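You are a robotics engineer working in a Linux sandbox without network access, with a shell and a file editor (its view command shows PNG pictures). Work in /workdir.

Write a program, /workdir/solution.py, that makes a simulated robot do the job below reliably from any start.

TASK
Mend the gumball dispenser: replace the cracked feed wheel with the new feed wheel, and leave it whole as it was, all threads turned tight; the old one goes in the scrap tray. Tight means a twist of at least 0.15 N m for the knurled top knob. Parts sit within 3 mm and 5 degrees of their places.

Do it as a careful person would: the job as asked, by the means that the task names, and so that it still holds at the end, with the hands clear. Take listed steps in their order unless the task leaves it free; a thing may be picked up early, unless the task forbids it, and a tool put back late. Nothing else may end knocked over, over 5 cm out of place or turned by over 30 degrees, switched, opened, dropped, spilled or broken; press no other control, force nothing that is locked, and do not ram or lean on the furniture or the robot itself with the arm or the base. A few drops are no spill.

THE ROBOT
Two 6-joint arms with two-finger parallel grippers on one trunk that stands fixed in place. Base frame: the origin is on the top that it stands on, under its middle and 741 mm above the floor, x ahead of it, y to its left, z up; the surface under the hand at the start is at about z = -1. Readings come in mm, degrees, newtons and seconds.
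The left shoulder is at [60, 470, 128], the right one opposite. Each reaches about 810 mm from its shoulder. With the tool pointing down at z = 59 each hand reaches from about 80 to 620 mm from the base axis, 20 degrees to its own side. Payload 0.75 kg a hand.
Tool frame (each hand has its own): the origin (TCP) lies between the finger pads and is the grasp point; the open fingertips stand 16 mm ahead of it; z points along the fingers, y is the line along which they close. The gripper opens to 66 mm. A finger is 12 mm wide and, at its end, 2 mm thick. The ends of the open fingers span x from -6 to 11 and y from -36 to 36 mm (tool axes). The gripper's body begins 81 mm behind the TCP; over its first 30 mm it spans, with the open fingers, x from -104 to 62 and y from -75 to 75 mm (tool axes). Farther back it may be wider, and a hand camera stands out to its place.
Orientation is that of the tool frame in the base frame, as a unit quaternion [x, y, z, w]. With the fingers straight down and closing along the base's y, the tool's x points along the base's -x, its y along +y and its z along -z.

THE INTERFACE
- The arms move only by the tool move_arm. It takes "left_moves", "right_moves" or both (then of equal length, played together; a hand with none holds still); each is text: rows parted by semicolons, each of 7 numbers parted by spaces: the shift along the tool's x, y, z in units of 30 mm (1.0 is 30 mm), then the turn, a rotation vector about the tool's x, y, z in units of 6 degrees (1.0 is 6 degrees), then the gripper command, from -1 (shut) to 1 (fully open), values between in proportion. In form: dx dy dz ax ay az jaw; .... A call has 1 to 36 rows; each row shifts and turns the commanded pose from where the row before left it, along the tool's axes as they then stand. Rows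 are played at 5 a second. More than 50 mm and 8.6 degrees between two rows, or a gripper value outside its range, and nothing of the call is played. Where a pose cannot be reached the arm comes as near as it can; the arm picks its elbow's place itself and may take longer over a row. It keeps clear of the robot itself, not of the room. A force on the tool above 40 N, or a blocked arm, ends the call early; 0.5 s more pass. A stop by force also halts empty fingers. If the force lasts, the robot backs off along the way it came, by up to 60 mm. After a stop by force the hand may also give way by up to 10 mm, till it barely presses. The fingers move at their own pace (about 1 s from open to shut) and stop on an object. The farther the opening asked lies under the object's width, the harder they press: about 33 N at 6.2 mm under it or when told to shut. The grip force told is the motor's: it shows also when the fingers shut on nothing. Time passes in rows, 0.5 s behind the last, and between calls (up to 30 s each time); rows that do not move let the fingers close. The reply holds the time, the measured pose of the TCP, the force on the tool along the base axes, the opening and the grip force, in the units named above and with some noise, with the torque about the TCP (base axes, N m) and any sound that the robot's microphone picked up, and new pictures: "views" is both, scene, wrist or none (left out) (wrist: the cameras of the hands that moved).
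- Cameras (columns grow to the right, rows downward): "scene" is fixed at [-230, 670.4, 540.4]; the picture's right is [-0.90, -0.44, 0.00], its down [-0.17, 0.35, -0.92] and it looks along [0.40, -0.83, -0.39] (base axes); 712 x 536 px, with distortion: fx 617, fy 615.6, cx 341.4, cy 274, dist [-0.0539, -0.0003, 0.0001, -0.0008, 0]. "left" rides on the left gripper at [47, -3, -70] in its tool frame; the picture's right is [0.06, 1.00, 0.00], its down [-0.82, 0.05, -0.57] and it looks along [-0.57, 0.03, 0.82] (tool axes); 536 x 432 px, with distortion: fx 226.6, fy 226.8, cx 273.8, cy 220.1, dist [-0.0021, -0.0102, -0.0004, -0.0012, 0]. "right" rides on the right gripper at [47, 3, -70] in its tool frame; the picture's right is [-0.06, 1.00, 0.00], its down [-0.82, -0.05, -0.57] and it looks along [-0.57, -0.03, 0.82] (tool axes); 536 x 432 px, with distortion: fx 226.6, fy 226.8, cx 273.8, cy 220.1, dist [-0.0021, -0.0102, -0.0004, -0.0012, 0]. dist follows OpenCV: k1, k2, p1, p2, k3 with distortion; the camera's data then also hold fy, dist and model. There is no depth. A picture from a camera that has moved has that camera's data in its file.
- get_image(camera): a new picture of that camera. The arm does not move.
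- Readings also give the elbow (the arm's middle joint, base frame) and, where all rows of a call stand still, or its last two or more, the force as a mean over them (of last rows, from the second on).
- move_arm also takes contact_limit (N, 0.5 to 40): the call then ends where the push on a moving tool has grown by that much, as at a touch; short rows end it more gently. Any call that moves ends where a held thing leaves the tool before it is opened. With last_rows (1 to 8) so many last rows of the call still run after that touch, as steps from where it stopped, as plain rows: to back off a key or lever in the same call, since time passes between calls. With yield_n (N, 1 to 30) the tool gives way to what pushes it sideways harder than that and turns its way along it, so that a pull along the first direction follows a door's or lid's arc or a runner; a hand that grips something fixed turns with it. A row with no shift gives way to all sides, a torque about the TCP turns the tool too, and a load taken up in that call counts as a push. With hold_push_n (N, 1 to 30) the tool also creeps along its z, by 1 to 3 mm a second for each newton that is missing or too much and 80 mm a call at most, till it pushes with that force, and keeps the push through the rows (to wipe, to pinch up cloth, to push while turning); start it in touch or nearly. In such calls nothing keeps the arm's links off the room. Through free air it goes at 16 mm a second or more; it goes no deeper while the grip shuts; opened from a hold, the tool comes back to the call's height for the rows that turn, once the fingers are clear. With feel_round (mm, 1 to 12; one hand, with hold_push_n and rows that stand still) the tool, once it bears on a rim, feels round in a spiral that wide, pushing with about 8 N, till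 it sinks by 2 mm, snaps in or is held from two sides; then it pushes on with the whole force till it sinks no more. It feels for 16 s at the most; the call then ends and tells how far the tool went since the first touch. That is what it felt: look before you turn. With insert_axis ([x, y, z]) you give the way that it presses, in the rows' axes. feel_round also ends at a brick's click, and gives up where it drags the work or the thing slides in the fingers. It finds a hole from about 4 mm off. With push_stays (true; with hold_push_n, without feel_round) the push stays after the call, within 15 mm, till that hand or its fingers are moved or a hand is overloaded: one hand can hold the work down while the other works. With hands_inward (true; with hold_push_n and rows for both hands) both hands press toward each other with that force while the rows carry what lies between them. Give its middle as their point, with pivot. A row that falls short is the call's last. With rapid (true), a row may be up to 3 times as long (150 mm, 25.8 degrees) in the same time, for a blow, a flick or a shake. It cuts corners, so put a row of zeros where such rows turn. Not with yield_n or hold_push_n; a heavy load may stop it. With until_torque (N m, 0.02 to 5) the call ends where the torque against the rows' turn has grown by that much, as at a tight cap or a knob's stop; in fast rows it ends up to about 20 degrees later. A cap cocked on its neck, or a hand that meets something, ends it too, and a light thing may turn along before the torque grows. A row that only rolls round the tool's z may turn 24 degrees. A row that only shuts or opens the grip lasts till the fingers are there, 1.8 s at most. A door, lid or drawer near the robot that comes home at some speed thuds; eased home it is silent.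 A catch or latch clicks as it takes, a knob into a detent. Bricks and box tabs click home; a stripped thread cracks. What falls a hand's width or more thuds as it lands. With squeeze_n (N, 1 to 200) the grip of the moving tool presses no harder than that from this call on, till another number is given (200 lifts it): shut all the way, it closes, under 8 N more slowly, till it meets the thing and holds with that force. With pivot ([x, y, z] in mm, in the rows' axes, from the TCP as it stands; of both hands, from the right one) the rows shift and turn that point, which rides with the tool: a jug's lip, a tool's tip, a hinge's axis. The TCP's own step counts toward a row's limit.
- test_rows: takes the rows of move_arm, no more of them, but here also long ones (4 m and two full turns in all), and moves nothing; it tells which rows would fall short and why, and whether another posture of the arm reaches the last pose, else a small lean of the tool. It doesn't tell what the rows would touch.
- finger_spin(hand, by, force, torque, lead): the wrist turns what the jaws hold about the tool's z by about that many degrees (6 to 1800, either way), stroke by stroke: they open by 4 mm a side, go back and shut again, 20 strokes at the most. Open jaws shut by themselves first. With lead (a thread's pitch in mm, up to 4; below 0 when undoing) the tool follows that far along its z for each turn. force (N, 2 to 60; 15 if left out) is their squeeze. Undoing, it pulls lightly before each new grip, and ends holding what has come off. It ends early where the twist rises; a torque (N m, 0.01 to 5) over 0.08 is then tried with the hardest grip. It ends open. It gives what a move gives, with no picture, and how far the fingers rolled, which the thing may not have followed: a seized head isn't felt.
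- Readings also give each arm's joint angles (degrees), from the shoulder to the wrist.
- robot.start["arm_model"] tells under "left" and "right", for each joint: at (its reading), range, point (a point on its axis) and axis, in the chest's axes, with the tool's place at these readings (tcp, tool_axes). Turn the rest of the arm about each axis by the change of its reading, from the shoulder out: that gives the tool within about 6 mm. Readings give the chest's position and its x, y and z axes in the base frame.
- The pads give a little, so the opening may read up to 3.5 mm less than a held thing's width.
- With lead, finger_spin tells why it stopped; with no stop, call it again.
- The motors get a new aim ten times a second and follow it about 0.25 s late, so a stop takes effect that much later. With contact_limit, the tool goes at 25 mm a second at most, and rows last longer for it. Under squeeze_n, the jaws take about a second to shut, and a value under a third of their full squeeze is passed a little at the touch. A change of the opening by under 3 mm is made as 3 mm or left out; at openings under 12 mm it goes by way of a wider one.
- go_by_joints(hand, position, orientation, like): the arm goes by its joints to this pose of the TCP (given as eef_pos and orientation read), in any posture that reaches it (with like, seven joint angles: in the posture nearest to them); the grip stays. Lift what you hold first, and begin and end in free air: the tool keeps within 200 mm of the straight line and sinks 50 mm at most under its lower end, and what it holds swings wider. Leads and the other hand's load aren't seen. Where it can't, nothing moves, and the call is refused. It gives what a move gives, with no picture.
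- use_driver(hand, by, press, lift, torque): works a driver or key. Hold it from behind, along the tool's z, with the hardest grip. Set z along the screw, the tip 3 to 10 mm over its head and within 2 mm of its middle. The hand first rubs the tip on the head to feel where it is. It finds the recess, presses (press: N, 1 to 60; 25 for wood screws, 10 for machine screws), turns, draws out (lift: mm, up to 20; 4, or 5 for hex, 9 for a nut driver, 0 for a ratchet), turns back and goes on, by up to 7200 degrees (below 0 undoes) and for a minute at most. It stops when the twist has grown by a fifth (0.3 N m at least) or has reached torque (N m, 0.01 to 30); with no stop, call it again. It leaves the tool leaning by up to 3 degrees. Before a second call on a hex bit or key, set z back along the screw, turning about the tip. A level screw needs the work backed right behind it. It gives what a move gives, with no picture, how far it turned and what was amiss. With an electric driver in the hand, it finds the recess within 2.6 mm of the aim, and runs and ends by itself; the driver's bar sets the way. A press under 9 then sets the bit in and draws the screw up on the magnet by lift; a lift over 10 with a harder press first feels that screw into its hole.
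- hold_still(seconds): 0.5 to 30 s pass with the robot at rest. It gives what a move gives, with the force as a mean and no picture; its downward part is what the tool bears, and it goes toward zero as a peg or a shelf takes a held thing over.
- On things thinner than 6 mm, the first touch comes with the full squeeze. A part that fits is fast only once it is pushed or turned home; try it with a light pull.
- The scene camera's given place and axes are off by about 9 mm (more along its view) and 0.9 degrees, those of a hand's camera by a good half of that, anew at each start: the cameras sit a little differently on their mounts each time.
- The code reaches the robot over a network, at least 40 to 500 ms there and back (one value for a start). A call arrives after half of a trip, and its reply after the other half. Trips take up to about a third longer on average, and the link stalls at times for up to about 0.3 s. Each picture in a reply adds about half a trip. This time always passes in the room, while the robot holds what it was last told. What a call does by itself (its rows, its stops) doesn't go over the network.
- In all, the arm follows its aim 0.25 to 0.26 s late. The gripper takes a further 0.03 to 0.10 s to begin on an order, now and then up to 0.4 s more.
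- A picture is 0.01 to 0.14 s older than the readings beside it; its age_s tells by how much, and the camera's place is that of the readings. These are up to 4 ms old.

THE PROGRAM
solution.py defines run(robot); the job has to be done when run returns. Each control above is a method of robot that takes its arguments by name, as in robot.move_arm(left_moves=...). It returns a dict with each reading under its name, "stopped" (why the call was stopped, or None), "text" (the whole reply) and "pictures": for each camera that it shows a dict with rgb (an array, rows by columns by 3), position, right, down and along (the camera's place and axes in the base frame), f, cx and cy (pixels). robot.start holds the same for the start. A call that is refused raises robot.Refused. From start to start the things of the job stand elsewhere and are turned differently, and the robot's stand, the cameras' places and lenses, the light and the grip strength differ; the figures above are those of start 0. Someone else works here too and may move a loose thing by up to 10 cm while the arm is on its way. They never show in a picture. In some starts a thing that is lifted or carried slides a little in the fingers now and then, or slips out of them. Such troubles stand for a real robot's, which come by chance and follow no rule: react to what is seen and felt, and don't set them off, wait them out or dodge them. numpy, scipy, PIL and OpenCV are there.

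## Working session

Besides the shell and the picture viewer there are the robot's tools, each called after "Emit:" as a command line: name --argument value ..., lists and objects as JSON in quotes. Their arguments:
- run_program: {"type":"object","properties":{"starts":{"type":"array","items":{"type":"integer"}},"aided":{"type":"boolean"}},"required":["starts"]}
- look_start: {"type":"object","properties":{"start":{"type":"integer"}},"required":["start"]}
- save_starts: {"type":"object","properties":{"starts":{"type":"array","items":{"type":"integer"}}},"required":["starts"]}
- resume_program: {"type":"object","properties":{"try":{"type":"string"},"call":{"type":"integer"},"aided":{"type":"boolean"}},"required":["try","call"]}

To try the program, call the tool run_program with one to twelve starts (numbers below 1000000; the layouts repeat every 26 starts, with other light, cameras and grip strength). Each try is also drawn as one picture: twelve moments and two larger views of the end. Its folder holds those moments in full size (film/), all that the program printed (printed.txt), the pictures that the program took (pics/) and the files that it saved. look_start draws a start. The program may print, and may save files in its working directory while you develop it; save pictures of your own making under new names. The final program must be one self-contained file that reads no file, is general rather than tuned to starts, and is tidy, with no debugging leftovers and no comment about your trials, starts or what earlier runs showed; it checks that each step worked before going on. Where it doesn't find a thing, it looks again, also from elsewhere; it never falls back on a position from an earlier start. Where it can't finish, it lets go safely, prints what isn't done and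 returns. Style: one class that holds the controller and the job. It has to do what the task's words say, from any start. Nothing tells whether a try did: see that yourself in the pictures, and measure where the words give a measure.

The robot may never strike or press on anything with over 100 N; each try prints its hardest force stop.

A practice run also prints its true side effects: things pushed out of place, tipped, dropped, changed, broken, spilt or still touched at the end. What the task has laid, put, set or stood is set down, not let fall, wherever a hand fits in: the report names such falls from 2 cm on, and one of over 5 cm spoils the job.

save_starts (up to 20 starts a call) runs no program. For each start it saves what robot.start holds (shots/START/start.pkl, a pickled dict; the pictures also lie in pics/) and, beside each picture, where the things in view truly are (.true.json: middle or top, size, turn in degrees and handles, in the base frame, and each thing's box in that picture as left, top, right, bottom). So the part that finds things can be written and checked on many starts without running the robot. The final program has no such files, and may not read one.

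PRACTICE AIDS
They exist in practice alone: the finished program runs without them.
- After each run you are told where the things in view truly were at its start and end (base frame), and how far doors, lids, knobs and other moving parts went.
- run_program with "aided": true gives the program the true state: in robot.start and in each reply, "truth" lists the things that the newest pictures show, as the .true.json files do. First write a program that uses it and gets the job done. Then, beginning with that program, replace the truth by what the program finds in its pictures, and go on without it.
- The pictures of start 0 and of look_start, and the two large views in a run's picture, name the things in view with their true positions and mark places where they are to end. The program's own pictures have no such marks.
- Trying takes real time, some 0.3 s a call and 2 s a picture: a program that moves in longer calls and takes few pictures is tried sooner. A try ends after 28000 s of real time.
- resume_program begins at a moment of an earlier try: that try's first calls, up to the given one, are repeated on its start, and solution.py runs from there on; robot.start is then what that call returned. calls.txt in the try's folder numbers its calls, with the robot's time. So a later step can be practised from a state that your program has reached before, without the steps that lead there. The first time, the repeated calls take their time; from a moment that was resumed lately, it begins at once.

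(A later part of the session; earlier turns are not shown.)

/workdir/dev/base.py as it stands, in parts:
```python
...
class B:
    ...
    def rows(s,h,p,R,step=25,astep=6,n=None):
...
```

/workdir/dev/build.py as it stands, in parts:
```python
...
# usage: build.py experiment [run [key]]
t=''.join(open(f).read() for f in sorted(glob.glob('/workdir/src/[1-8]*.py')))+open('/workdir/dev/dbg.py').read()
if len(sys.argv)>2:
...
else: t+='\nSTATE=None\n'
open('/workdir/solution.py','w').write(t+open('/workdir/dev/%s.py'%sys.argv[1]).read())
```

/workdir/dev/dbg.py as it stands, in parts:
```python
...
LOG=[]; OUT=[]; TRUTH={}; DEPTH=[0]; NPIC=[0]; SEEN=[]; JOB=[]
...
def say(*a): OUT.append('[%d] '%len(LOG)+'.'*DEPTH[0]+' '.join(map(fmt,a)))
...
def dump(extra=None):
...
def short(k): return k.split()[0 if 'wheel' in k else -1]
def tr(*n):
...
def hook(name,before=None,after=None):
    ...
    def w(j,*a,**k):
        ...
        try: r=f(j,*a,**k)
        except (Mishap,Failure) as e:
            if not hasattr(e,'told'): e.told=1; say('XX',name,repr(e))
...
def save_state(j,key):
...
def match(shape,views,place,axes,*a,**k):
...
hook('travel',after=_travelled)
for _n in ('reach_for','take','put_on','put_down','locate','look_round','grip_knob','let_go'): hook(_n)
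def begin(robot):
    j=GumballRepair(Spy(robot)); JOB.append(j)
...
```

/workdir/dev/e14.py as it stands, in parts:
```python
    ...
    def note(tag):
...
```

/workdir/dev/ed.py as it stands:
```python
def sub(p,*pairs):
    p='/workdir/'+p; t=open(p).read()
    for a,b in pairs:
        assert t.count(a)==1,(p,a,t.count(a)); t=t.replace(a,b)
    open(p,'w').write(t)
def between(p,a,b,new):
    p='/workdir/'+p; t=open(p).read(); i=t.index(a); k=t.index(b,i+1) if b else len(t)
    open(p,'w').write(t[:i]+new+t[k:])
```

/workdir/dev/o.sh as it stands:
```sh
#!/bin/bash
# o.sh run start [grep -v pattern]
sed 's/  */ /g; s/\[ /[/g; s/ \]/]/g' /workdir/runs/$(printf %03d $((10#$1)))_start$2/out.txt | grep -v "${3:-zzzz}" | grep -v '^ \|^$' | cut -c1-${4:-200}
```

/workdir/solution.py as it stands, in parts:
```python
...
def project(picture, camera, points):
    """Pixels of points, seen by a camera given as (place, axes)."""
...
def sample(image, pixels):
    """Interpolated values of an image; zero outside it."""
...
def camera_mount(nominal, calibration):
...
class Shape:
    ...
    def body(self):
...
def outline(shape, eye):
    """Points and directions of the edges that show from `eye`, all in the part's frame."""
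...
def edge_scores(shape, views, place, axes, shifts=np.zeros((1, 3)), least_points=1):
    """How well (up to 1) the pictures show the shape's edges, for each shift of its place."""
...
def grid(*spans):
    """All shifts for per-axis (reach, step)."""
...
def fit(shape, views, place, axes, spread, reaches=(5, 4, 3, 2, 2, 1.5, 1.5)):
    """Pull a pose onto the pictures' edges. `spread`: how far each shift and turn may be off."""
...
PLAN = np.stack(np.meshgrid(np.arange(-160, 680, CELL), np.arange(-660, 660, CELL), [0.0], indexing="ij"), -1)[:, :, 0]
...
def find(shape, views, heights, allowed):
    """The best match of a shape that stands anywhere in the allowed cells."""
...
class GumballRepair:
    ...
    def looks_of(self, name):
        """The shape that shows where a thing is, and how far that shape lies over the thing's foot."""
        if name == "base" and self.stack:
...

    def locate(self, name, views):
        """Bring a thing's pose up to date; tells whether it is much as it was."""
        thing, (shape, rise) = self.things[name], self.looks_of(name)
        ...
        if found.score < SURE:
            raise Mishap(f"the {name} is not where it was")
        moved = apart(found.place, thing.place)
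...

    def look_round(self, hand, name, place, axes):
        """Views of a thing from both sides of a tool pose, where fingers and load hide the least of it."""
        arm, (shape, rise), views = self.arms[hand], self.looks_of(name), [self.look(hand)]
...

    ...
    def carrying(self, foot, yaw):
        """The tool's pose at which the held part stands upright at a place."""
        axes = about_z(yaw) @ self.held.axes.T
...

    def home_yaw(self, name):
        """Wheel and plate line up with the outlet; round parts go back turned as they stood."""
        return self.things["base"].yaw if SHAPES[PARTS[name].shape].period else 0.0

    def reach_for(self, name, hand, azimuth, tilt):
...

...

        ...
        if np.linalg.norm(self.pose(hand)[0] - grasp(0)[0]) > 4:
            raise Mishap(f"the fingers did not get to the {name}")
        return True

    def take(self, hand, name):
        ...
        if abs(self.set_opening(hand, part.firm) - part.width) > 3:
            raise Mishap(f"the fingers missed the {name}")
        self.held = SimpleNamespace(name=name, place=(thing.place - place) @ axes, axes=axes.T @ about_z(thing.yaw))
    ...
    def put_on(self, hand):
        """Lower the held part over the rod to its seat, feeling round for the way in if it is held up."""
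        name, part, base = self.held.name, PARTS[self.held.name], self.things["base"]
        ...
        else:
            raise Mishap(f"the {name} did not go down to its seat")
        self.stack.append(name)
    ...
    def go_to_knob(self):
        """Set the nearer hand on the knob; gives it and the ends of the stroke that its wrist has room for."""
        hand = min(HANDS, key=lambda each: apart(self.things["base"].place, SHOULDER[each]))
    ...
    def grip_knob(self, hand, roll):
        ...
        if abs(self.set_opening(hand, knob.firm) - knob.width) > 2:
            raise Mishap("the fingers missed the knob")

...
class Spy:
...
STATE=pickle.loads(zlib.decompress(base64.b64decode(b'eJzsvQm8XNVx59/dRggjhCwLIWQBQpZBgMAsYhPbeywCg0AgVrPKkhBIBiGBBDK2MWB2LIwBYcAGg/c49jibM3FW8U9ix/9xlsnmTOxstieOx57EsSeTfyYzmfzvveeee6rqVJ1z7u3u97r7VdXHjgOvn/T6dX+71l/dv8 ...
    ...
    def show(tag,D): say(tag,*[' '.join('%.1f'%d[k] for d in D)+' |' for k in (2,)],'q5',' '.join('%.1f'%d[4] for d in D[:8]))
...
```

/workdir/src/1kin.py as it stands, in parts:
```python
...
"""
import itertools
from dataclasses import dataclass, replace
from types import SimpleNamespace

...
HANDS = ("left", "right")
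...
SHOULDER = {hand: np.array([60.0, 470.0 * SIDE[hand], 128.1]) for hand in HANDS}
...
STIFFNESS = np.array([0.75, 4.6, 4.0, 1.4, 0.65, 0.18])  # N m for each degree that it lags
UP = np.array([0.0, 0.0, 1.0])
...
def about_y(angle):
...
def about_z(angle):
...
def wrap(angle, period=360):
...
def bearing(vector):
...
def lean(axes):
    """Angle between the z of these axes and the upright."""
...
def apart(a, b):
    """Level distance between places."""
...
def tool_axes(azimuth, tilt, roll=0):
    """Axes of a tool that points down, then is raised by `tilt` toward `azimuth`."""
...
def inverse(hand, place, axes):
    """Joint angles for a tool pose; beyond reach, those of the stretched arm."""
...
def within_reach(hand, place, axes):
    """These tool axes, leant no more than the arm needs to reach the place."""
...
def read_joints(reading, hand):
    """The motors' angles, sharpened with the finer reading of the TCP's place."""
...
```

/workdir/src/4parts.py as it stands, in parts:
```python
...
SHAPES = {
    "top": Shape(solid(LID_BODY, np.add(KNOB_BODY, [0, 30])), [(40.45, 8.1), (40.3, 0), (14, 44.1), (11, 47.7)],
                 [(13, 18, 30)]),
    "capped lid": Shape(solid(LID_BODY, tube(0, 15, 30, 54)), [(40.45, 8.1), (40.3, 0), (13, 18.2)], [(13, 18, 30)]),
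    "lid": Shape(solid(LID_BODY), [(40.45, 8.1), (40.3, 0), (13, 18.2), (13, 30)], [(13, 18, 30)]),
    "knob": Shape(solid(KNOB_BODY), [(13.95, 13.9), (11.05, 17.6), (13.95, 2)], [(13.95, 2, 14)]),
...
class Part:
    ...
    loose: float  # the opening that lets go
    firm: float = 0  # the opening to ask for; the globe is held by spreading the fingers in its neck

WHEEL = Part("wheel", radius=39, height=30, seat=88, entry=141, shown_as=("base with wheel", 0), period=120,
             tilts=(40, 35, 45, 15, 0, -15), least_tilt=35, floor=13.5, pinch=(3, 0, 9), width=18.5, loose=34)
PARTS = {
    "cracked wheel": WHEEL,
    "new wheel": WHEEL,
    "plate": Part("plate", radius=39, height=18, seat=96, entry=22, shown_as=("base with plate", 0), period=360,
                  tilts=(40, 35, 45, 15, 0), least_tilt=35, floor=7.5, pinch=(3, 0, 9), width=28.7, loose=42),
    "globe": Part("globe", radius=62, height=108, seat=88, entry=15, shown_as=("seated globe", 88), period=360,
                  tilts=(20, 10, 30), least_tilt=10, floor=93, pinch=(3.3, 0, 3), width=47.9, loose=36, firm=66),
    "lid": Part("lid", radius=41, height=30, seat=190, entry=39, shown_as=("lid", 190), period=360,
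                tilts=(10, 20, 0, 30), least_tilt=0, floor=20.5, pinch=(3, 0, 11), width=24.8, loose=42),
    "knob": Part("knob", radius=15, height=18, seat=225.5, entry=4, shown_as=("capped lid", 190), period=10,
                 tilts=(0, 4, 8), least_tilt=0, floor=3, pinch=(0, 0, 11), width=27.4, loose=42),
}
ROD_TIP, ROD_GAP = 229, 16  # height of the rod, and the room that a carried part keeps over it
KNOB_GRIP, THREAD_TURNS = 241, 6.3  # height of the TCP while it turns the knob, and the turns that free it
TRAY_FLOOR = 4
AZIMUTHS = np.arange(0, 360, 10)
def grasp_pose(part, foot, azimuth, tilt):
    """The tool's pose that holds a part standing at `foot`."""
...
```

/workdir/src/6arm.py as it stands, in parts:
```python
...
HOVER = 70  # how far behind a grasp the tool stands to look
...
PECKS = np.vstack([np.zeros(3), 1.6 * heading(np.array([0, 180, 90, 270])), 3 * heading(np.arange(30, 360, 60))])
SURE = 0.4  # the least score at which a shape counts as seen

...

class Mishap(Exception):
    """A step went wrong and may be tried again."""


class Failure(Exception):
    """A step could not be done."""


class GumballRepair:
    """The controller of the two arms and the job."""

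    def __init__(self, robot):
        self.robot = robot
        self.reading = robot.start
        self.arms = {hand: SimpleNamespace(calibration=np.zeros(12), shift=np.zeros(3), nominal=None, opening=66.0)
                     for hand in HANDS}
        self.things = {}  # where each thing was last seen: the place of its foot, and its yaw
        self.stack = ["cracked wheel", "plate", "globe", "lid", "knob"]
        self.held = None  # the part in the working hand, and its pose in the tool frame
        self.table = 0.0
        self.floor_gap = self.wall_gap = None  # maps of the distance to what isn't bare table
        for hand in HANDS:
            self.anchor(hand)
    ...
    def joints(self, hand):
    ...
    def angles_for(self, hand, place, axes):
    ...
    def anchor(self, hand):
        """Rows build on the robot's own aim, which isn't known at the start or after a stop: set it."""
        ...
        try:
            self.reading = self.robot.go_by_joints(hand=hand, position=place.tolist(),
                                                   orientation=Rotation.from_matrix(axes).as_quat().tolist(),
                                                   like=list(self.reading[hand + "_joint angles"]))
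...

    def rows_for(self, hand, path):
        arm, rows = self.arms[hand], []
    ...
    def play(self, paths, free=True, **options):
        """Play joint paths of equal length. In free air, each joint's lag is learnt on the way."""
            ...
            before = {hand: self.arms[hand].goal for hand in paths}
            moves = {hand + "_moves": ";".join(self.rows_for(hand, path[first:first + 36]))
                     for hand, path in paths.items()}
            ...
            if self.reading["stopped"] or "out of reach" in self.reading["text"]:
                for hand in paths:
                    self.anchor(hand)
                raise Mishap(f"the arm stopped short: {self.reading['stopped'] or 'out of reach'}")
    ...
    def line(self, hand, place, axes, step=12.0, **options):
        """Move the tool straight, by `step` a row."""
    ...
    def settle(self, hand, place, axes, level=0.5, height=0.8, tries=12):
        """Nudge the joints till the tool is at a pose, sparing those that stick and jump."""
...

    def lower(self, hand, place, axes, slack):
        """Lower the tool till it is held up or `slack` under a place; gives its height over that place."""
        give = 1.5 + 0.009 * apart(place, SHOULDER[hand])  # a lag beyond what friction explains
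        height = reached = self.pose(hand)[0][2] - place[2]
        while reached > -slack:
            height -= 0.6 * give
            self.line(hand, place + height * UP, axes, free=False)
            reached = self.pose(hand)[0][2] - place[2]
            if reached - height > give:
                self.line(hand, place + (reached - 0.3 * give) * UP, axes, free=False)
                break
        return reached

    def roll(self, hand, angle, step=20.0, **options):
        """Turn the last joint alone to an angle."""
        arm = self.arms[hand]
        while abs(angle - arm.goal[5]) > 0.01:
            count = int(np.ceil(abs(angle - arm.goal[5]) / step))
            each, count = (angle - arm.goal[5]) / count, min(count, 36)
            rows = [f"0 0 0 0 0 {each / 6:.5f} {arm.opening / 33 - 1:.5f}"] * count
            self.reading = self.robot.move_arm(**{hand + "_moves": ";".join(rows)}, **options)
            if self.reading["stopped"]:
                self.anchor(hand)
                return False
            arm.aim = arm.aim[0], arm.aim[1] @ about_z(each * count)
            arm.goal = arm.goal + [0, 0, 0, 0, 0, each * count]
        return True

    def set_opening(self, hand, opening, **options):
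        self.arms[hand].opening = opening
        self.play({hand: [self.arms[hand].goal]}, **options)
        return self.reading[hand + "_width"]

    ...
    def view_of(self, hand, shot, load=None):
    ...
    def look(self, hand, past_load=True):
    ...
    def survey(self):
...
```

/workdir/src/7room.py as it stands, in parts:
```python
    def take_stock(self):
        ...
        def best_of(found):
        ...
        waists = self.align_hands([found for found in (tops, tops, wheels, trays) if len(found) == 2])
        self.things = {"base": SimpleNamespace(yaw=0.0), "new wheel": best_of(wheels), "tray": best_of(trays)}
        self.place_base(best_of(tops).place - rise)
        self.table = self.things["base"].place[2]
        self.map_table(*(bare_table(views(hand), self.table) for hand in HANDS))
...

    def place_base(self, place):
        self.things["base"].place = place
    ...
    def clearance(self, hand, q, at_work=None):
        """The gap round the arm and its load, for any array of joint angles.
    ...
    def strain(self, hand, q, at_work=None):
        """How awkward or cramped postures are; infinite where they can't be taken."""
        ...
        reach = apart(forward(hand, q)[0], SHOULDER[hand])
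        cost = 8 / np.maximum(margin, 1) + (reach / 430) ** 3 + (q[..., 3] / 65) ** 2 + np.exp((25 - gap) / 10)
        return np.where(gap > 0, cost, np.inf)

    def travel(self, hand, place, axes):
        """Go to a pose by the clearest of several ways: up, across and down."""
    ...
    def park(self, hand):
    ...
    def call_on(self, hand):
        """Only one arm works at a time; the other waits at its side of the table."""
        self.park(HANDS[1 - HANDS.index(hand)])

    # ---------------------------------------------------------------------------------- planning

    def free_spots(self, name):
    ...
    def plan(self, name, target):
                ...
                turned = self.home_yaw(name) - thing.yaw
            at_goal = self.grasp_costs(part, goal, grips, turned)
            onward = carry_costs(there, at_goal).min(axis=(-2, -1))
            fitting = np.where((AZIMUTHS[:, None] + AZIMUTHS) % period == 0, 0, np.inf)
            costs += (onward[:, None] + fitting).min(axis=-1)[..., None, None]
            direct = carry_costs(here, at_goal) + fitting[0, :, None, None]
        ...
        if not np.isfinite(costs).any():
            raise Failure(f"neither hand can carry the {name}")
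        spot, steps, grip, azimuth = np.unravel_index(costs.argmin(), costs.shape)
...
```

```bash
cd /workdir
python3 - <<'E'
exec(open('/workdir/dev/ed.py').read())
sub('src/1kin.py',('import itertools\n','import itertools\nfrom contextlib import suppress\n'))
sub('src/4parts.py',('''                 tilts=(0, 4, 8), least_tilt=0, floor=3, pinch=(0, 0, 11), width=27.4, loose=42),''','''                 tilts=(0, 10, 20, 30), least_tilt=0, floor=2, pinch=(2, 0, 9), width=27.4, loose=42),'''),
('width=47.9','width=48.3'),
('''KNOB_GRIP, THREAD_TURNS = 241, 6.3  # height of the TCP while it turns the knob, and the turns that free it
''','''THREAD_TURNS, THREAD_PITCH = 6, 1
KNOB_GRIP, KNOB_PUSH = 237, 10  # height of the TCP on the knob, and the push (N) that keeps the base from turning
# Twists in N m, with about 0.08 of friction in them: the knob bears on the lid, is tight, is tight with a margin.
SNUG, TIGHT, WELL_TIGHT = 0.17, 0.26, 0.33
'''))
between('src/6arm.py','class Mishap','    # ---','''class Mishap(Exception):
    """A step went wrong and may be tried again."""


class GumballRepair:
    """The controller of the two arms and the job."""

    def __init__(self, robot):
        self.robot = robot
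        self.reading = robot.start
        self.arms = {hand: SimpleNamespace(calibration=np.zeros(12), shift=np.zeros(3), nominal=None, opening=66.0)
                     for hand in HANDS}
        self.worker = None  # the hand that is at work
        self.held = None  # the part in it, and its pose in the tool frame
        self.things = {}  # where each thing was last seen: the place of its foot, and its yaw
        self.stack = ["cracked wheel", "plate", "globe", "lid", "knob"]
        self.table = 0.0
        self.floor_gap = self.wall_gap = None  # maps of the distance to what isn't bare table
        for hand in HANDS:
            self.anchor(hand)

''')
between('src/6arm.py','''        try:
            self.reading = self.robot.go_by''','    def rows_for','''        with suppress(self.robot.Refused):
            self.reading = self.robot.go_by_joints(hand=hand, position=place.tolist(),
                                                   orientation=Rotation.from_matrix(axes).as_quat().tolist(),
                                                   like=list(self.reading[hand + "_joint angles"]))

    def send(self, rows, **options):
        try:
            self.reading = self.robot.move_arm(**{hand + "_moves": ";".join(rows[hand]) for hand in rows}, **options)
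            trouble = self.reading["stopped"] or "out of reach" in self.reading["text"] and "out of reach"
        except self.robot.Refused as refusal:
            trouble = repr(refusal)
        if trouble:
            for hand in rows:
                self.anchor(hand)
            raise Mishap(f"the arm stopped short: {trouble}")

''')
between('src/6arm.py','            moves = {hand + "_moves"','            for hand in paths:\n                arm = ','''            self.send({hand: self.rows_for(hand, path[first:first + 36]) for hand, path in paths.items()}, **options)
''')
between('src/6arm.py','    def lower','    def set_opening','''    def lower(self, hand, place, axes, slack):
        """Lower the tool till it is held up or `slack` under a place; gives its height over that place."""
        step = 0.9 + 0.0054 * apart(place, SHOULDER[hand])  # the farther out, the softer the arm
        height = self.pose(hand)[0][2] - place[2]
        reached = [np.inf, height]
        while reached[-1] > -slack:
            height -= step
            self.line(hand, place + height * UP, axes, free=False)
            reached.append(self.pose(hand)[0][2] - place[2])
            if reached[-3] - reached[-1] < 0.7 * step < (reached[-1] - height) / 2:
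                self.line(hand, place + (reached[-1] - step / 2) * UP, axes, free=False)
                break
        return reached[-1]

    def press(self, hand, push):
        """Bear straight down with a force on what the hand grips."""
        arm = self.arms[hand]
        arm.goal, arm.push = self.joints(hand), push
        arm.way = np.array([0, 1, 1, 0, 0, 0]) * bool(push)
        arm.bias = np.zeros(6)
        self.play({hand: [arm.goal]})

    def roll(self, hand, angle, step=20.0):
        """Turn the last joint alone to an angle; gives the twist that it is left with."""
        arm = self.arms[hand]
        change = angle - arm.goal[5]
        count = int(abs(change) / step) + 1
        self.send({hand: [f"0 0 0 0 0 {change / count / 6:.6f} {arm.opening / 33 - 1:.6f}"] * count})
        arm.aim, arm.goal = (arm.aim[0], arm.aim[1] @ about_z(change)), np.r_[arm.goal[:5], angle]
        return STIFFNESS[5] * (inverse(hand, *arm.aim) - read_joints(self.reading, hand))[5]

''')
sub('src/6arm.py',('def set_opening(self, hand, opening, **options):','def set_opening(self, hand, opening):'),('[self.arms[hand].goal]}, **options)','[self.arms[hand].goal]})'))
sub('src/7room.py',('''        self.things = {"base": SimpleNamespace(yaw=0.0), "new wheel": best_of(wheels), "tray": best_of(trays)}
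        self.place_base(best_of(tops).place - rise)
''','''        self.things = {name: SimpleNamespace(yaw=0.0) for name in ["base", *self.stack]}
        self.things.update({"new wheel": best_of(wheels), "tray": best_of(trays)})
        self.note("base", best_of(tops).place - rise)
'''),
('''        cost = 8 / np.maximum(margin, 1) + (reach / 430) ** 3 + (q[..., 3] / 65) ** 2 + np.exp((25 - gap) / 10)
''','''        cost = (8 / np.maximum(margin, 1) + (reach / 430) ** 3 + np.exp((42 - q[..., 2]) / 8) + (q[..., 3] / 65) ** 2
                + np.exp((25 - gap) / 10))
'''),
('''        self.park(HANDS[1 - HANDS.index(hand)])
''','''        self.park(HANDS[1 - HANDS.index(hand)])
        self.worker = hand
'''),
('raise Failure(f"neither','raise Mishap(f"neither'),
('''            at_goal = self.grasp_costs(part, goal, grips, turned)
''','''            at_goal = self.grasp_costs(part, goal, grips, turned)
            if name == "plate":  # its turn shows best when the collar doesn't hide its window
                at_goal += 4 * (abs(wrap(AZIMUTHS - thing.yaw)) > 145)
'''))
between('src/7room.py','    def place_base','    # ---','''    def note(self, name, place, turned=0):
        """Note where a thing is now; the parts on the base go with it."""
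        self.things[name].place = place
        self.things[name].yaw += turned
        if name == "base":
            for part in self.stack:
                self.note(part, place + PARTS[part].seat * UP, turned)

''')
E
cat > src/8job.py <<'E'

    # ------------------------------------------------------------------------ finding things again

    def looks_of(self, name):
        """The shape that shows where a thing is, and how far that shape lies over the thing's foot."""
        if name == "base" and self.stack:
            shape, height = PARTS[self.stack[-1]].shown_as
            return SHAPES[shape], height * UP
        return SHAPES[PARTS[name].shape if name in PARTS else name], np.zeros(3)

    def room_for(self, name, distance):
        """The cells near a thing's last place where no other loose part could be taken for it."""
        allowed = apart(PLAN, self.things[name].place) < distance
        for other in PARTS.keys() - {name, *self.stack}:
            allowed &= apart(PLAN, self.things[other].place) > PARTS[other].radius * (name in PARTS)
        return allowed

    def locate(self, name, views):
        """Bring a thing's pose up to date; tells whether it is much as it was."""
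        thing, (shape, rise) = self.things[name], self.looks_of(name)
        found = match(shape, views, thing.place + rise, about_z(thing.yaw))
        if edge_scores(shape, views[-1:], found.place, found.axes)[0] < SURE:
            found = find(shape, views[-1:], [thing.place[2] + rise[2]], self.room_for(name, 160))
        if found.score < SURE:
            raise Mishap(f"the {name} is not where it was")
        moved = apart(found.place, thing.place)
        turned = wrap(bearing(found.axes[:, 0]) - thing.yaw, shape.period) if shape.period else 0
        self.note(name, found.place - rise, turned)
        return moved < 15 and abs(turned) < 10

    def search(self, name):
        """Look the whole table over for a part, which may also have dropped onto its seat, and for the tray."""
        def best(method, thing, *where):
            return max((method(self.looks_of(thing)[0], views[hand], *where) for hand in HANDS),
                       key=lambda found: found.score)

        def accept(thing, found):
            if found.score < SURE:
                raise Mishap(f"the {thing} is nowhere to be seen")
            shape, rise = self.looks_of(thing)
            turned = wrap(bearing(found.axes[:, 0]) - self.things[thing].yaw, shape.period) if shape.period else 0
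            self.note(thing, found.place - rise, turned)

        for hand in HANDS:
            self.park(hand)
        views = {hand: [self.view_of(hand, shot) for shot in shots] for hand, shots in self.survey().items()}
        accept("tray", best(find, "tray", [self.table], self.room_for("tray", 200)))
        loose = best(find, name, [self.table + TRAY_FLOOR / 2], self.room_for(name, 800))
        seated = best(match, name, self.things["base"].place + PARTS[name].seat * UP, np.eye(3))
        self.stack = [part for part in self.stack if part != name] + [name] * bool(seated.score > loose.score)
        accept(name, seated if name in self.stack else loose)

    def look_round(self, hand, name, place, axes):
        """Views of a thing from both sides of a tool pose, where fingers and load hide the least of it."""
        arm, (shape, rise), views = self.arms[hand], self.looks_of(name), [self.look(hand)]
        mount, origin = camera_mount(arm.nominal, arm.calibration), self.things[name].place + rise
        points = origin + outline(shape.body(), place + axes @ mount[0] - origin)[0]
        for side in (-1, 1):
            shifts = grid((120, 30), (30, 30), (25, 25)) + [-60, 90 * side, 0]
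            places = place + shifts @ about_z(bearing(axes[:, 1]) - 90).T
            pixels = project(views[0].picture, (places[:, None] + axes @ mount[0], axes @ mount[1]), points)
            costs = (self.strain(hand, self.angles_for(hand, places, axes)) + np.linalg.norm(shifts, axis=1) / 60
                     - 12 * sample(views[0].usable, pixels).mean(axis=1))
            if np.isfinite(costs).any():
                self.travel(hand, places[costs.argmin()], axes)
                views.append(self.look(hand))
        return views[-2:]

    def holds(self, hand, name):
        return abs(self.reading[hand + "_width"] - PARTS[name].width) < 4

    def gauge(self, hand):
        """Check that the part is still held and measure how it sits in the fingers; false if that doesn't show."""
        held, part, view = self.held, PARTS[self.held.name], self.look(hand, past_load=False)
        if not self.holds(hand, held.name):
            raise Mishap(f"the {held.name} has slipped from the fingers")
        shape, (place, axes), guesses = SHAPES[part.shape], self.pose(hand), []
        shifts = grid((9, 1.5), (0, 1), (9, 1.5)) @ axes.T
        for pitch in range(-15, 16, 5):
            pivoted = axes @ about_y(pitch)
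            pose = place + axes @ part.pinch + pivoted @ (held.place - part.pinch), pivoted @ held.axes
            scores = edge_scores(shape, [view], *pose, shifts) - (np.linalg.norm(shifts, axis=1) + abs(pitch)) / 200
            guesses.append((scores.max(), pose[0] + shifts[scores.argmax()], pose[1]))
        pose = fit(shape, [view], *max(guesses, key=lambda guess: guess[0])[1:], spread=[2, 2, 2, 3, 3, 3])
        seen = edge_scores(shape, [view], *pose)[0] > 0.25
        if seen:
            held.place, held.axes = (pose[0] - place) @ axes, axes.T @ pose[1]
        return seen

    # ------------------------------------------------------------------------------ handling parts

    def backed_off(self, hand, place, axes, distance):
        place = place - distance * axes[:, 2]
        return place, within_reach(hand, place - self.arms[hand].shift, axes)

    def carrying(self, foot, yaw):
        """The tool's pose at which the held part stands upright at a place."""
        axes = about_z(yaw) @ self.held.axes.T
        return foot - axes @ self.held.place, axes

    def home_yaw(self, name):
        """Wheel and plate line up with the outlet; round parts go back turned as they stood."""
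        return self.things["base"].yaw if SHAPES[PARTS[name].shape].period else 0.0

    def close_in(self, hand, name, grasp):
        """Look at a part on the way to the pose that `grasp` gives for it; false if it has moved."""
        views = []
        self.call_on(hand)
        for go, distance in ((self.travel, HOVER), (self.line, 35)):
            go(hand, *self.backed_off(hand, *grasp(), distance))
            views.append(self.look(hand))
            if not self.locate("base" if name in self.stack else name, views):
                self.line(hand, *self.backed_off(hand, *self.pose(hand), HOVER - distance))
                return False
        self.set_opening(hand, PARTS[name].loose)
        near = self.backed_off(hand, *grasp(), 8)
        self.line(hand, *near, step=5)
        self.settle(hand, *near, level=1.5, height=3)
        self.line(hand, *self.backed_off(hand, *grasp(), 0), step=3, free=False)
        return True

    def draw_back(self, hand, name):
        place, axes = self.pose(hand)
        self.set_opening(hand, PARTS[name].loose)
        self.line(hand, *self.backed_off(hand, place + 4 * UP, axes, 8), step=4, free=False)
        self.line(hand, *self.backed_off(hand, place, axes, HOVER))
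        self.set_opening(hand, 66)

    def take(self, hand, name, azimuth, tilt):
        """Grip a part and lift it clear; false if it has moved."""
        part, thing = PARTS[name], self.things[name]

        def grasp():
            return grasp_pose(part, thing.place, azimuth, tilt)

        if not self.close_in(hand, name, grasp):
            return False
        self.settle(hand, *grasp(), level=0.6, height=1.3)
        place, axes = self.pose(hand)
        if np.linalg.norm(place - grasp()[0]) > 4:
            raise Mishap(f"the fingers did not get to the {name}")
        self.set_opening(hand, part.firm)
        if not self.holds(hand, name):
            raise Mishap(f"the fingers missed the {name}")
        self.held = SimpleNamespace(name=name, place=(thing.place - place) @ axes, axes=axes.T @ about_z(thing.yaw))
        if name in self.stack:
            self.stack.remove(name)
        self.lift(hand)
        if not self.gauge(hand):
            raise Mishap(f"the {name} does not show in the fingers")
        return True

    def lift(self, hand):
        """Raise the held part off the table, or over the rod."""
        place, axes = self.pose(hand)
        foot = place + axes @ self.held.place - self.things["base"].place
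        clear = ROD_TIP + ROD_GAP if np.hypot(*foot[:2]) < 50 else 45
        self.line(hand, place + max(clear - foot[2], 0) * UP, axes, step=4, free=False)

    def let_go(self, hand):
        """Note where the part stands, leave it, and give a view of it."""
        held, (place, axes) = self.held, self.pose(hand)
        thing = self.things[held.name]
        thing.place, thing.yaw = place + axes @ held.place, bearing(axes @ held.axes[:, 0])
        self.held = None
        self.draw_back(hand, held.name)
        return self.look(hand)

    def carry_over(self, hand, name, height, yaw):
        """Look past the held part at a thing, and carry the part over it."""
        for _ in range(3):
            over = self.carrying(self.things[name].place + height * UP, yaw)
            if self.locate(name, self.look_round(hand, name, *over)):
                return self.travel(hand, *self.carrying(self.things[name].place + height * UP, yaw))
        raise Mishap(f"the {name} does not stay in one place")

    def put_down(self, hand, foot, yaw, blind=14):
        """Stand the held part at a place, feeling the way from `blind` over it."""
        name = self.held.name
        self.travel(hand, *self.carrying(foot + 45 * UP, yaw))
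        self.gauge(hand)
        place, axes = self.carrying(foot, yaw)
        self.line(hand, place + blind * UP, axes, step=6)
        self.settle(hand, place + blind * UP, axes, level=2, height=2.5)
        if abs(self.lower(hand, place, axes, 9)) > 9:
            raise Mishap(f"the {name} found no footing")
        view = self.let_go(hand)
        self.locate(name, [view])
        return view

    def put_in_tray(self, hand, yaw):
        thing, tray = self.things[self.held.name], self.things["tray"]
        self.carry_over(hand, "tray", 110, yaw)
        self.locate("tray", [self.put_down(hand, tray.place + TRAY_FLOOR * UP, yaw, blind=32)])
        if apart(thing.place, tray.place) > 40:
            raise Mishap("the cracked wheel is not in the tray")

    def put_on(self, hand, yaw):
        """Lower the held part over the rod to its seat, feeling round for the way in if it is held up."""
        name, part, base = self.held.name, PARTS[self.held.name], self.things["base"]

        def over_seat(height):
            if not self.gauge(hand):
                raise Mishap(f"the {name} does not show in the fingers")
            place, axes = self.carrying(base.place + (part.seat + height) * UP + offset, yaw)
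            if 180 - lean(axes) < part.least_tilt - 6:
                raise Mishap(f"the {name} has swung in the fingers")
            return place, axes

        self.carry_over(hand, "base", ROD_TIP + ROD_GAP, yaw)
        yaw += wrap(self.home_yaw(name) - yaw, part.period)
        for offset in PECKS:
            start = over_seat(part.entry + 7)
            self.line(hand, *start, step=4)
            self.settle(hand, *start, level=0.4, height=2)
            if (all(self.lower(hand, *over_seat(height), 0) <= 0 for height in part.checks)
                    and abs(self.lower(hand, *over_seat(0), 5)) < min(part.entry / 2, 4)):
                break
            self.line(hand, *start, step=4, free=False)
        else:
            raise Mishap(f"the {name} did not go down to its seat")
        self.stack.append(name)
        self.check_seat(name, self.let_go(hand))

    def check_seat(self, name, view):
        base, (shape, rise) = self.things["base"], self.looks_of("base")
        found = match(shape, [view], base.place + rise, about_z(self.things[name].yaw), rise=6)
        self.note("base", base.place)
        if found.score < SURE or np.linalg.norm(found.place - rise - base.place) > 4:
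            raise Mishap(f"the {name} does not sit in its place")
        if shape.period:
            self.things[name].yaw = bearing(found.axes[:, 0])
            if abs(wrap(self.things[name].yaw - base.yaw, shape.period)) > 3:
                raise Mishap(f"the {name} is not in line with the outlet")

    def bring(self, name, target):
        """Bring a part "aside", to the "tray" or to its "seat"."""
        for _ in range(6):
            move = self.plan(name, target)
            if not self.take(move.hand, name, move.azimuth, move.tilt):
                continue
            if move.target == "seat":
                self.put_on(move.hand, move.yaw)
            elif move.target == "tray":
                self.put_in_tray(move.hand, move.yaw)
            else:
                self.put_down(move.hand, move.place, move.yaw)
            if move.target == target:
                return
        raise Mishap(f"the {name} does not stay in one place")

    # ------------------------------------------------------------------------------------ the knob

    def knob_pose(self, hand, roll=0):
        place = self.things["base"].place + KNOB_GRIP * UP
        return self.backed_off(hand, place, tool_axes(bearing(place - SHOULDER[hand]), 0, roll), 0)

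    def go_to_knob(self):
        """Set the nearer hand on the knob; gives it and the ends of the stroke that its wrist has room for."""
        hand = min(HANDS, key=lambda each: apart(self.things["base"].place, SHOULDER[each]))
        if not any(self.close_in(hand, "knob", lambda: self.knob_pose(hand)) for _ in range(3)):
            raise Mishap("the dispenser does not stay in one place")
        ends = []
        for way in (-1, 1):
            rolls = way * np.arange(0, 151, 10)
            postures = np.array([self.angles_for(hand, *self.knob_pose(hand, roll)) for roll in rolls])
            clear = self.clearance(hand, postures, self.things["base"].place) > 10
            ends.append(rolls[np.logical_and.accumulate(clear[1:]).sum()])
        if ends[1] - ends[0] < 60:
            raise Mishap("the hand has no room to turn the knob")
        return hand, *ends

    def grip_knob(self, hand, roll):
        self.roll(hand, roll)
        self.settle(hand, *self.knob_pose(hand, roll), level=0.8, height=3)
        self.set_opening(hand, PARTS["knob"].firm)
        if not self.holds(hand, "knob"):
            raise Mishap("the fingers missed the knob")
        self.press(hand, KNOB_PUSH)

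    def release_knob(self, hand):
        self.press(hand, 0)
        self.set_opening(hand, PARTS["knob"].loose)

    def leave_knob(self, hand):
        """Draw back and give the gap that shows between knob and lid."""
        self.roll(hand, 0)
        self.draw_back(hand, "knob")
        views = self.look_round(hand, "base", *self.pose(hand))
        self.locate("base", views)
        home = self.things["knob"].place - THREAD_TURNS * THREAD_PITCH * UP
        found = match(SHAPES["knob"], views, home + 3 * UP, np.eye(3), reach=0, rise=6)
        if found.score < SURE:
            raise Mishap("the knob does not show on the rod")
        return found.place[2] - home[2]

    def unscrew(self):
        hand, low, high = self.go_to_knob()
        for _ in range(0, int(360 * (THREAD_TURNS + 0.5)), high - low):
            self.grip_knob(hand, high)
            self.roll(hand, low, step=15)
            self.release_knob(hand)
        if self.leave_knob(hand) < (THREAD_TURNS - 1.5) * THREAD_PITCH:
            raise Mishap("the knob has not come off its thread")

    def wind(self, hand, angle, end):
        """One stroke that does the knob up, in short steps once it bears on the lid; true when it is tight."""
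        twist, tight_steps = 0, 0
        while angle < end and twist < WELL_TIGHT and tight_steps < 5:
            angle = min(angle + (3 if twist > SNUG else 15), end)
            twist = self.roll(hand, angle)
            tight_steps += twist > TIGHT
        return twist >= WELL_TIGHT or tight_steps == 5

    def tighten(self):
        hand, low, high = self.go_to_knob()
        for _ in range(0, 360 * (THREAD_TURNS + 2), high - low):
            self.grip_knob(hand, low)
            tight = self.wind(hand, low, high)
            self.release_knob(hand)
            if tight:
                break
        if self.leave_knob(hand) > 2 or not tight:
            raise Mishap("the knob is not tight on the lid")

    # ------------------------------------------------------------------------------------- the job

    def get_clear(self, name):
        """After a mishap: stand a part that is still held on the table, and free the working hand."""
        hand = self.worker
        self.anchor(hand)
        if self.held and self.holds(hand, name):
            self.lift(hand)
            spots, crowding = self.free_spots(name)
            feet = spots[:, None]
            costs = self.strain(hand, self.angles_for(hand, *self.carrying(feet, AZIMUTHS)), feet) + crowding[:, None]
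            if not np.isfinite(costs).any():
                raise Mishap(f"there is no room for the {name}")
            spot, yaw = np.unravel_index(costs.argmin(), costs.shape)
            self.put_down(hand, spots[spot], AZIMUTHS[yaw])
        self.held = None
        if self.clearance(hand, self.joints(hand)) < 10:
            self.draw_back(hand, name)
        self.set_opening(hand, 66)

    def attempt(self, name, step):
        """Do a step with a part; after a mishap, get clear, look for the part and try again."""
        for tried in range(TRIES):
            try:
                if tried and name:
                    self.search(name)
                step()
                return True
            except Mishap as mishap:
                print(f"Trouble: {mishap}.")
            for _ in range(TRIES * bool(self.worker)):
                with suppress(Mishap):
                    self.get_clear(name)
                    break
            if self.held:
                break
        return False

    def mend(self):
        def carry(words, name, target):
            return words.format(name), name, lambda: self.bring(name, target)

        steps = [("find the things on the table", None, self.take_stock),
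                 ("unscrew the knob", "knob", self.unscrew),
                 *(carry("take the {} off", name, "aside") for name in ("knob", "lid", "globe", "plate")),
                 carry("put the {} in the scrap tray", "cracked wheel", "tray"),
                 *(carry("fit the {}", name, "seat") for name in ("new wheel", "plate", "globe", "lid", "knob")),
                 ("tighten the knob", "knob", self.tighten)]
        while steps and self.attempt(*steps[0][1:]):
            steps.pop(0)
        if self.worker:
            with suppress(Mishap):
                self.park(self.worker)
        print(f"Not done: {'; '.join(step[0] for step in steps)}." if steps else "The dispenser is mended.")


def run(robot):
    GumballRepair(robot).mend()
E
python3 - <<'E'
exec(open('/workdir/dev/ed.py').read())
sub('src/6arm.py',('''[self.arms[hand].goal]})
        return self.reading[hand + "_width"]
''','''[self.arms[hand].goal]})
'''),('SURE = 0.4 ','TRIES = 4\nSURE = 0.4 '))
sub('src/4parts.py',('''    firm: float = 0 ''','''    checks: tuple = ()  # heights over the seat at which it is gauged again, as the rod may twist it in the fingers
    firm: float = 0 '''),('width=18.5, loose=34)','width=18.5, loose=34,\n             checks=(115, 12))'),('width=24.8, loose=42)','width=24.8, loose=42,\n                checks=(12,))'))
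sub('dev/dbg.py',('except (Mishap,Failure) as e','except Mishap as e'),("('reach_for','take'","('close_in','take'"),
("def begin(robot):","""def _wound(j,r,n,h,*a):
    say('wind',r,' '.join('%d'%round(100*STIFFNESS[5]*(inverse(h,*d['arms'][h]['aim'])[5]+6*float(k[h+'_moves'].split()[5])-read_joints(d,h)[5])) for _,k,d in LOG[len(LOG)-n:]),'z',j.pose(h)[0][2]-j.table,*[int(v['yaw']) for k,v in TRUTH.items() if short(k) in('base','knob')])
hook('wind',after=_wound)
hook('leave_knob',after=lambda j,r,n,h:say('gap',r))
hook('search',lambda j,n:say('SEARCH',n),lambda j,r,c,n:(say('found',j.things[n],j.stack),tr('base',n.split()[0])))
hook('get_clear',lambda j,n:(say('CLEAR',n),tr('base',n.split()[0])))
def begin(robot):"""))
E
cat > dev/e12.py <<'E'
def run(robot):
    j=begin(robot)
    if STATE:
        order=['stock','unscrew','knob_aside','lid_aside','globe_aside','plate_aside','cracked_tray','new_seat','plate_seat','globe_seat','lid_seat','knob_seat','tighten']
        skip=[order.index(KEY)]; att=j.attempt
        def attempt(*a):
            skip[0]-=1
            return True if skip[0]>=0 else att(*a)
        GumballRepair.attempt=lambda s,*a:attempt(*a)
    try: j.mend(); save_state(j,'end'); tr('base','new','plate','globe','lid','knob','cracked','tray')
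    except Exception: say(traceback.format_exc()[-900:].replace('\n ','\n>')); save_state(j,'fail')
    finally: dump()
E
sed -i "s|^open('/workdir/solution.py'|t+='KEY=%r\\\\n'%(sys.argv[3] if len(sys.argv)>3 else None)\nopen('/workdir/solution.py'|" dev/build.py; tail -3 dev/build.py
python3 dev/build.py e12 014_start0 new_seat && python3 -m pyflakes solution.py 2>/dev/null | head; python3 -c "
import solution"; sed -n 296,298p runs/014_start0/calls.txt
```

```text
else: t+='\nSTATE=None\n'
t+='KEY=%r\n'%(sys.argv[3] if len(sys.argv)>3 else None)
open('/workdir/solution.py','w').write(t+open('/workdir/dev/%s.py'%sys.argv[1]).read())
296 539.2 s move_arm
297 540.0 s move_arm
298 548.3 s move_arm
```

Emit:
resume_program --try "014_start0" --call 297 --aided true

```text
start 0: the program ran to its end; ended at 1257 s after 407 calls; force stops 0; side effects: none; picture: runs/018_start0/film.png
truly, at the start (base frame, mm): red machine base middle [160.0, -12.0, 113.0], turned -114.0 degrees; new feed wheel middle [148.0, -211.0, 14.0], turned 23.0 degrees; brush plate middle [162.0, -13.0, 104.0], turned -114.0 degrees; gumball globe middle [162.0, -13.0, 141.0], turned -114.0 degrees; globe lid middle [162.0, -13.0, 204.0], turned -114.0 degrees; knurled top knob middle [162.0, -13.0, 227.0], turned -114.0 degrees; cracked feed wheel middle [162.0, -13.0, 102.0], turned -114.0 degrees; scrap tray top [202.0, 183.0, 3.0], turned -27.0 degrees; scrap tray middle [202.0, 183.0, 13.0], turned -117.0 degrees; gumball refill jar middle [481.0, 355.0, 64.0], turned -85.0 degrees; leaflet middle [464.0, -333.0, 131.0], turned -85.0 degrees
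truly, at the end (base frame, mm): red machine base middle [162.0, -11.0, 113.0], turned -112.0 degrees; new feed wheel middle [165.0, -13.0, 102.0], turned 126.0 degrees; brush plate middle [165.0, -13.0, 104.0], turned -110.0 degrees; gumball globe middle [265.0, -321.0, 53.0], turned 88.0 degrees; globe lid middle [462.0, 124.0, 14.0], turned -112.0 degrees; knurled top knob middle [292.0, 376.0, 8.0], turned 123.0 degrees; cracked feed wheel middle [202.0, 182.0, 18.0], turned -142.0 degrees; scrap tray top [202.0, 183.0, 3.0], turned -27.0 degrees; leaflet middle [464.0, -333.0, 131.0], turned -85.0 degrees; gumball refill jar middle [481.0, 355.0, 64.0], turned -85.0 degrees; scrap tray middle [202.0, 183.0, 13.0], turned -117.0 degrees
Trouble: the base is not where it was.
Trouble: the base is not where it was.
Trouble: the base is not where it was.
Trouble: the base is not where it was.
Not done: fit the globe; fit the lid; fit the knob; tighten the knob.
```

```bash
cd /workdir; dev/o.sh 18 0 | cut -c1-170 | head -120; cat runs/018_start0/printed.txt
```

```text
[4] === STATE new_seat t 543.10
[4] .plan {hand:right tilt:40 azimuth:350 target:seat place:[158.6 -12.4 86.5] yaw:158.03 cost:3.22}
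[8] ....match#0 wheel 1 d [-1.2 -0.5 0.1] yaw -0.07 s 0.87
[10] ....match#1 wheel 2 d [0.1 -0. -0.1] yaw 0.04 s 0.88
[19] ..gauge#2 [17.7 0.1 28.] d [-0.3 0.1 0.5] [0. 0.1 0.3] lean 0.36 s 0.81 w 18.10
[25] ...match#3 base 2 d [0.6 -1.5 0.5] yaw -0.37 s 0.84
[27] ..gauge#4 [17.1 0.1 28.4] d [-0.5 -0.1 0.4] [3.2 -0.1 3.5] lean 0.19 s 0.80 w 17.80
[33] ..gauge#5 [17.1 0.1 28.5] d [-0. -0. 0.1] [0.3 -0. 0.2] lean 0.24 s 0.79 w 17.80
[44] ..lower -3.81 11 side 0.80 lag 2.25 [1.2 1. 2.3 1.8] F (5 4 4 5 5) end [-0.4 0.1 -3.8]
[45] ..gauge#6 [17.6 0.3 28.] d [0.5 0.3 -0.5] [0.2 1.6 1.2] lean 1.57 s 0.78 w 17.80
[75] ..lower -0.32 30 side 0.65 lag 3.25 [1.8 1.3 2.3 2.2] F (6 6 5 5 6) end [0.1 0.2 -0.3]
[76] ..gauge#7 [17.7 0.3 28.] d [0.1 -0. -0.] [0.5 0.3 0.5] lean 0.04 s 0.76 w 17.80
[83] ..lower 0.90 7 side 0.80 lag 2.42 [2.4 5.6 9.6 2.2] F (6 9 14 15 -5) end [0.1 0.3 1.4]
[88] ..match#8 base with wheel 1 d [-0.2 -0.2 0.2] yaw -0.56 s 0.76
[88] truth (base [162. -11. 113.] -112 0) (new [164. -11. 102.] 127 0)
[88] === STATE plate_seat t 656.60
[88] .plan {hand:left tilt:40 azimuth:330 target:seat place:[159.3 -13.9 95.1] yaw:157.66 cost:3.90}
[93] ....match#9 plate 1 d [-0.3 0.6 0.5] yaw 14.77 s 0.82
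[94] .plan {hand:left tilt:40 azimuth:350 target:seat place:[159.3 -13.9 95.1] yaw:157.66 cost:3.31}
[96] ....match#10 plate 1 d [-0.1 -0.2 -0.2] yaw 0.02 s 0.81
[98] ....match#11 plate 2 d [0.2 0. 0.] yaw -0.16 s 0.81
[105] ..gauge#12 [14.1 -0. 22.5] d [-0.1 0.1 -0.] [-0. 0.4 0.1] lean 0.50 s 0.76 w 28.50
[110] ...match#13 base with wheel 2 d [-0.9 1.1 -1.1] yaw -0.75 s 0.81
[112] ..gauge#14 [14.1 -0.1 22.5] d [0. -0. -0.] [-0. -0. -0.2] lean 0.18 s 0.66 w 28.50
[125] ..settle False 12 [-0.9 -0.8 -0.2]
[126] ..gauge#15 [14.1 -0.1 22.5] d [-0. -0. 0.] [-0.2 0. -0.1] lean 0.81 s 0.67 w 28.50
[136] ..lower 4.33 10 side 2.11 lag 2.39 [2.4 4.1 7.8 2.1] F (5 6 9 12 -4) end [1. 0.2 4.6]
[138] ..gauge#16 [13.6 -0.1 22.8] d [-0.6 -0. 0.3] [-1.4 -3.5 -1.6] lean 3.16 s 0.65 w 28.10
[149] ..settle True 10 [0.3 -0.2 -1.7]
[150] ..gauge#17 [13.5 -0.1 22.8] d [-0. 0. 0.] [-0.1 -0. -0.1] lean 0.24 s 0.66 w 28.10
[161] ..lower 3.93 11 side 1.40 lag 6.87 [6.9 8.3 12.1 2.9] F (5 7 10 15 -4) end [-0.9 0.8 5.1]
[166] ..match#18 base with plate 1 d [-0.2 0.8 0.8] yaw 1.82 s 0.69
[166] truth (base [162. -11. 113.] -112 0) (plate [165. -13. 104.] -110 0)
[166] === STATE globe_seat t 767.30
[166] .plan {hand:right tilt:20 azimuth:130 target:seat place:[158.3 -12.8 86.] yaw:0.00 cost:2.81}
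[171] ....match#19 globe 1 d [0.5 -0.7 -1.] yaw -0.00 s 0.66
[173] ....match#20 globe 2 d [0.1 -0.1 0.5] yaw -0.00 s 0.64
[181] ..gauge#21 [41.1 -0.5 103.] d [0.2 0.1 -0.4] [0. 0.1 -0.] lean 0.67 s 0.55 w 45.90
[186] ...match#22 base with plate 2 d [0.7 -0.9 1.] yaw -176.46 s 0.31
[186] ...match#23 base with plate 1 d [-2.2 -3.5 4.6] yaw 174.54 s 0.36
[186] ...match#24 base with plate 1 d [-0.7 -1. 0.2] yaw -12.72 s 0.22
[186] ...match#25 base with plate 1 d [2.5 3.2 -1.8] yaw -0.07 s 0.18
[186] ...XX locate Mishap('the base is not where it was')
[186] CLEAR globe
[186] truth (base [162. -11. 113.] -112 0) (globe [87. -89. 271.] -112 0)
[190] ..gauge#26 [41.6 -0.1 102.9] d [0.5 0.3 -0.1] [-0.2 0.2 0.1] lean 0.45 s 0.49 w 46.20
[200] ..lower -0.54 9 side 1.55 lag 0.49 [0.1 1.9 4.1 1.4] F (3 3 13 20 -5) end [-0.1 -0.5 -0.2]
[205] ...match#27 globe 1 d [0.2 -0. -1.1] yaw -0.00 s 0.65
[206] SEARCH globe
[232] found {place:[261.3 -324.1 -2.3] yaw:69.66} (new wheel plate)
[232] truth (base [162. -11. 113.] -112 0) (globe [266. -323. 53.] -42 0)
[232] === STATE globe_seat t 901.20
[232] .plan {hand:right tilt:20 azimuth:150 target:seat place:[158.3 -12.8 86.] yaw:0.00 cost:2.80}
[235] ....match#28 globe 1 d [-1.3 -0.1 0.3] yaw -0.00 s 0.64
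[237] ....match#29 globe 2 d [0. -0.1 0.1] yaw 0.00 s 0.63
[246] ..gauge#30 [42.9 -1.5 105.7] d [1.8 0. 1.6] [0. 0.3 -0.] lean 0.15 s 0.42 w 47.70
[251] ...match#31 base with plate 2 d [0.5 -1.2 0.9] yaw 22.00 s 0.32
[251] ...match#32 base with plate 1 d [-2.2 -3.6 4.1] yaw 175.76 s 0.36
[251] ...match#33 base with plate 1 d [-2.4 1.1 -2.4] yaw -7.37 s 0.25
[251] ...match#34 base with plate 1 d [0. -2. 1.8] yaw 144.08 s 0.27
[251] ...XX locate Mishap('the base is not where it was')
[251] CLEAR globe
[251] truth (base [162. -11. 113.] -112 0) (globe [89. -91. 273.] -112 0)
[255] ..gauge#35 [42.9 -1.3 103.4] d [-0. 0.1 -2.2] [-0.1 0.3 0.] lean 0.36 s 0.49 w 48.10
[265] ..lower -0.53 9 side 1.46 lag 0.63 [0.1 2.2 4.3 1.3] F (4 5 13 24 -3) end [-1.1 0.4 -0.3]
[270] ...match#36 globe 1 d [0.1 -0.2 -1.] yaw -0.00 s 0.65
[271] SEARCH globe
[297] found {place:[260.7 -322.8 -2.7] yaw:70.00} (new wheel plate)
[297] truth (base [162. -11. 113.] -112 0) (globe [266. -322. 53.] -42 0)
[297] === STATE globe_seat t 1034.00
[297] .plan {hand:right tilt:20 azimuth:150 target:seat place:[158.3 -12.8 86.] yaw:0.00 cost:2.80}
[300] ....match#37 globe 1 d [-2. -0.5 0.7] yaw -0.00 s 0.65
[302] ....match#38 globe 2 d [0. -0. 0.2] yaw 0.00 s 0.63
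[312] ..gauge#39 [40.9 -0.2 105.6] d [0.5 -0.6 2.5] [0.5 0.3 -0.2] lean 0.64 s 0.44 w 45.90
[317] ...match#40 base with plate 2 d [0.7 -0.3 -0.3] yaw 178.69 s 0.31
[317] ...match#41 base with plate 1 d [-2. -2.7 2.6] yaw 175.04 s 0.36
[317] ...match#42 base with plate 1 d [-2.8 -0.7 -0.8] yaw -11.21 s 0.23
[317] ...match#43 base with plate 1 d [-2.7 7.7 -2.3] yaw 154.06 s 0.25
[317] ...XX locate Mishap('the base is not where it was')
[317] CLEAR globe
[317] truth (base [162. -11. 113.] -112 0) (globe [89. -91. 274.] -112 1)
[321] ..gauge#44 [41.3 -0.1 105.7] d [0.4 0. 0.1] [0. 0.1 -0.] lean 0.04 s 0.43 w 46.20
[332] ..lower -2.56 10 side 0.99 lag 0.47 [0.2 1.7 3.8 1.5] F (3 2 14 19 -4) end [0.2 -0.2 -2.2]
[337] ...match#45 globe 1 d [1.2 -1.1 0.8] yaw -0.00 s 0.66
[338] SEARCH globe
[364] found {place:[262.6 -324.7 -2.1] yaw:69.80} (new wheel plate)
[364] truth (base [162. -11. 113.] -112 0) (globe [268. -324. 53.] -42 0)
[364] === STATE globe_seat t 1167.70
[364] .plan {hand:right tilt:20 azimuth:150 target:seat place:[158.3 -12.8 86.] yaw:0.00 cost:2.80}
[367] ....match#46 globe 1 d [-1.5 -0.3 0.1] yaw -0.00 s 0.64
[369] ....match#47 globe 2 d [0. -0.1 0.2] yaw 0.00 s 0.63
[379] ..gauge#48 [41. 0.5 104.8] d [0.7 -0.1 1.] [-0.1 0.3 0.1] lean 0.16 s 0.40 w 44.80
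[384] ...match#49 base with plate 2 d [0.5 -0.7 1.3] yaw -0.31 s 0.29
[384] ...match#50 base with plate 1 d [-2.4 -3.3 4.8] yaw 169.53 s 0.37
[384] ...match#51 base with plate 1 d [3.6 4.7 4.9] yaw 169.55 s 0.37
[384] ...match#52 base with plate 1 d [-3.3 0.4 -2.4] yaw -9.17 s 0.25
[384] ...XX locate Mishap('the base is not where it was')
[384] CLEAR globe
[384] truth (base [162. -11. 113.] -112 0) (globe [88. -90. 273.] -112 0)
[389] ..gauge#53 [41.1 0.7 102.8] d [0.1 0.2 -2.] [-0. 0.3 0.] lean 0.48 s 0.47 w 45.10
[400] ..lower -0.46 10 side 0.60 lag 1.32 [1.3 3.5 5.7 1.3] F (3 10 16 23 -4) end [-0.2 -0.1 -0.3]
[405] ...match#54 globe 1 d [-0.2 0.3 -1.1] yaw -0.00 s 0.62
[407] === STATE end t 1256.80
[407] truth (base [162. -11. 113.] -112 0) (new [165. -13. 102.] 126 0) (plate [165. -13. 104.] -110 0) (globe [265. -321. 53.] 88 0) (lid [462. 124. 14.] -112 0) (knob [
Trouble: the base is not where it was.
Trouble: the base is not where it was.
Trouble: the base is not where it was.
Trouble: the base is not where it was.
Not done: fit the globe; fit the lid; fit the knob; tighten the knob.
```

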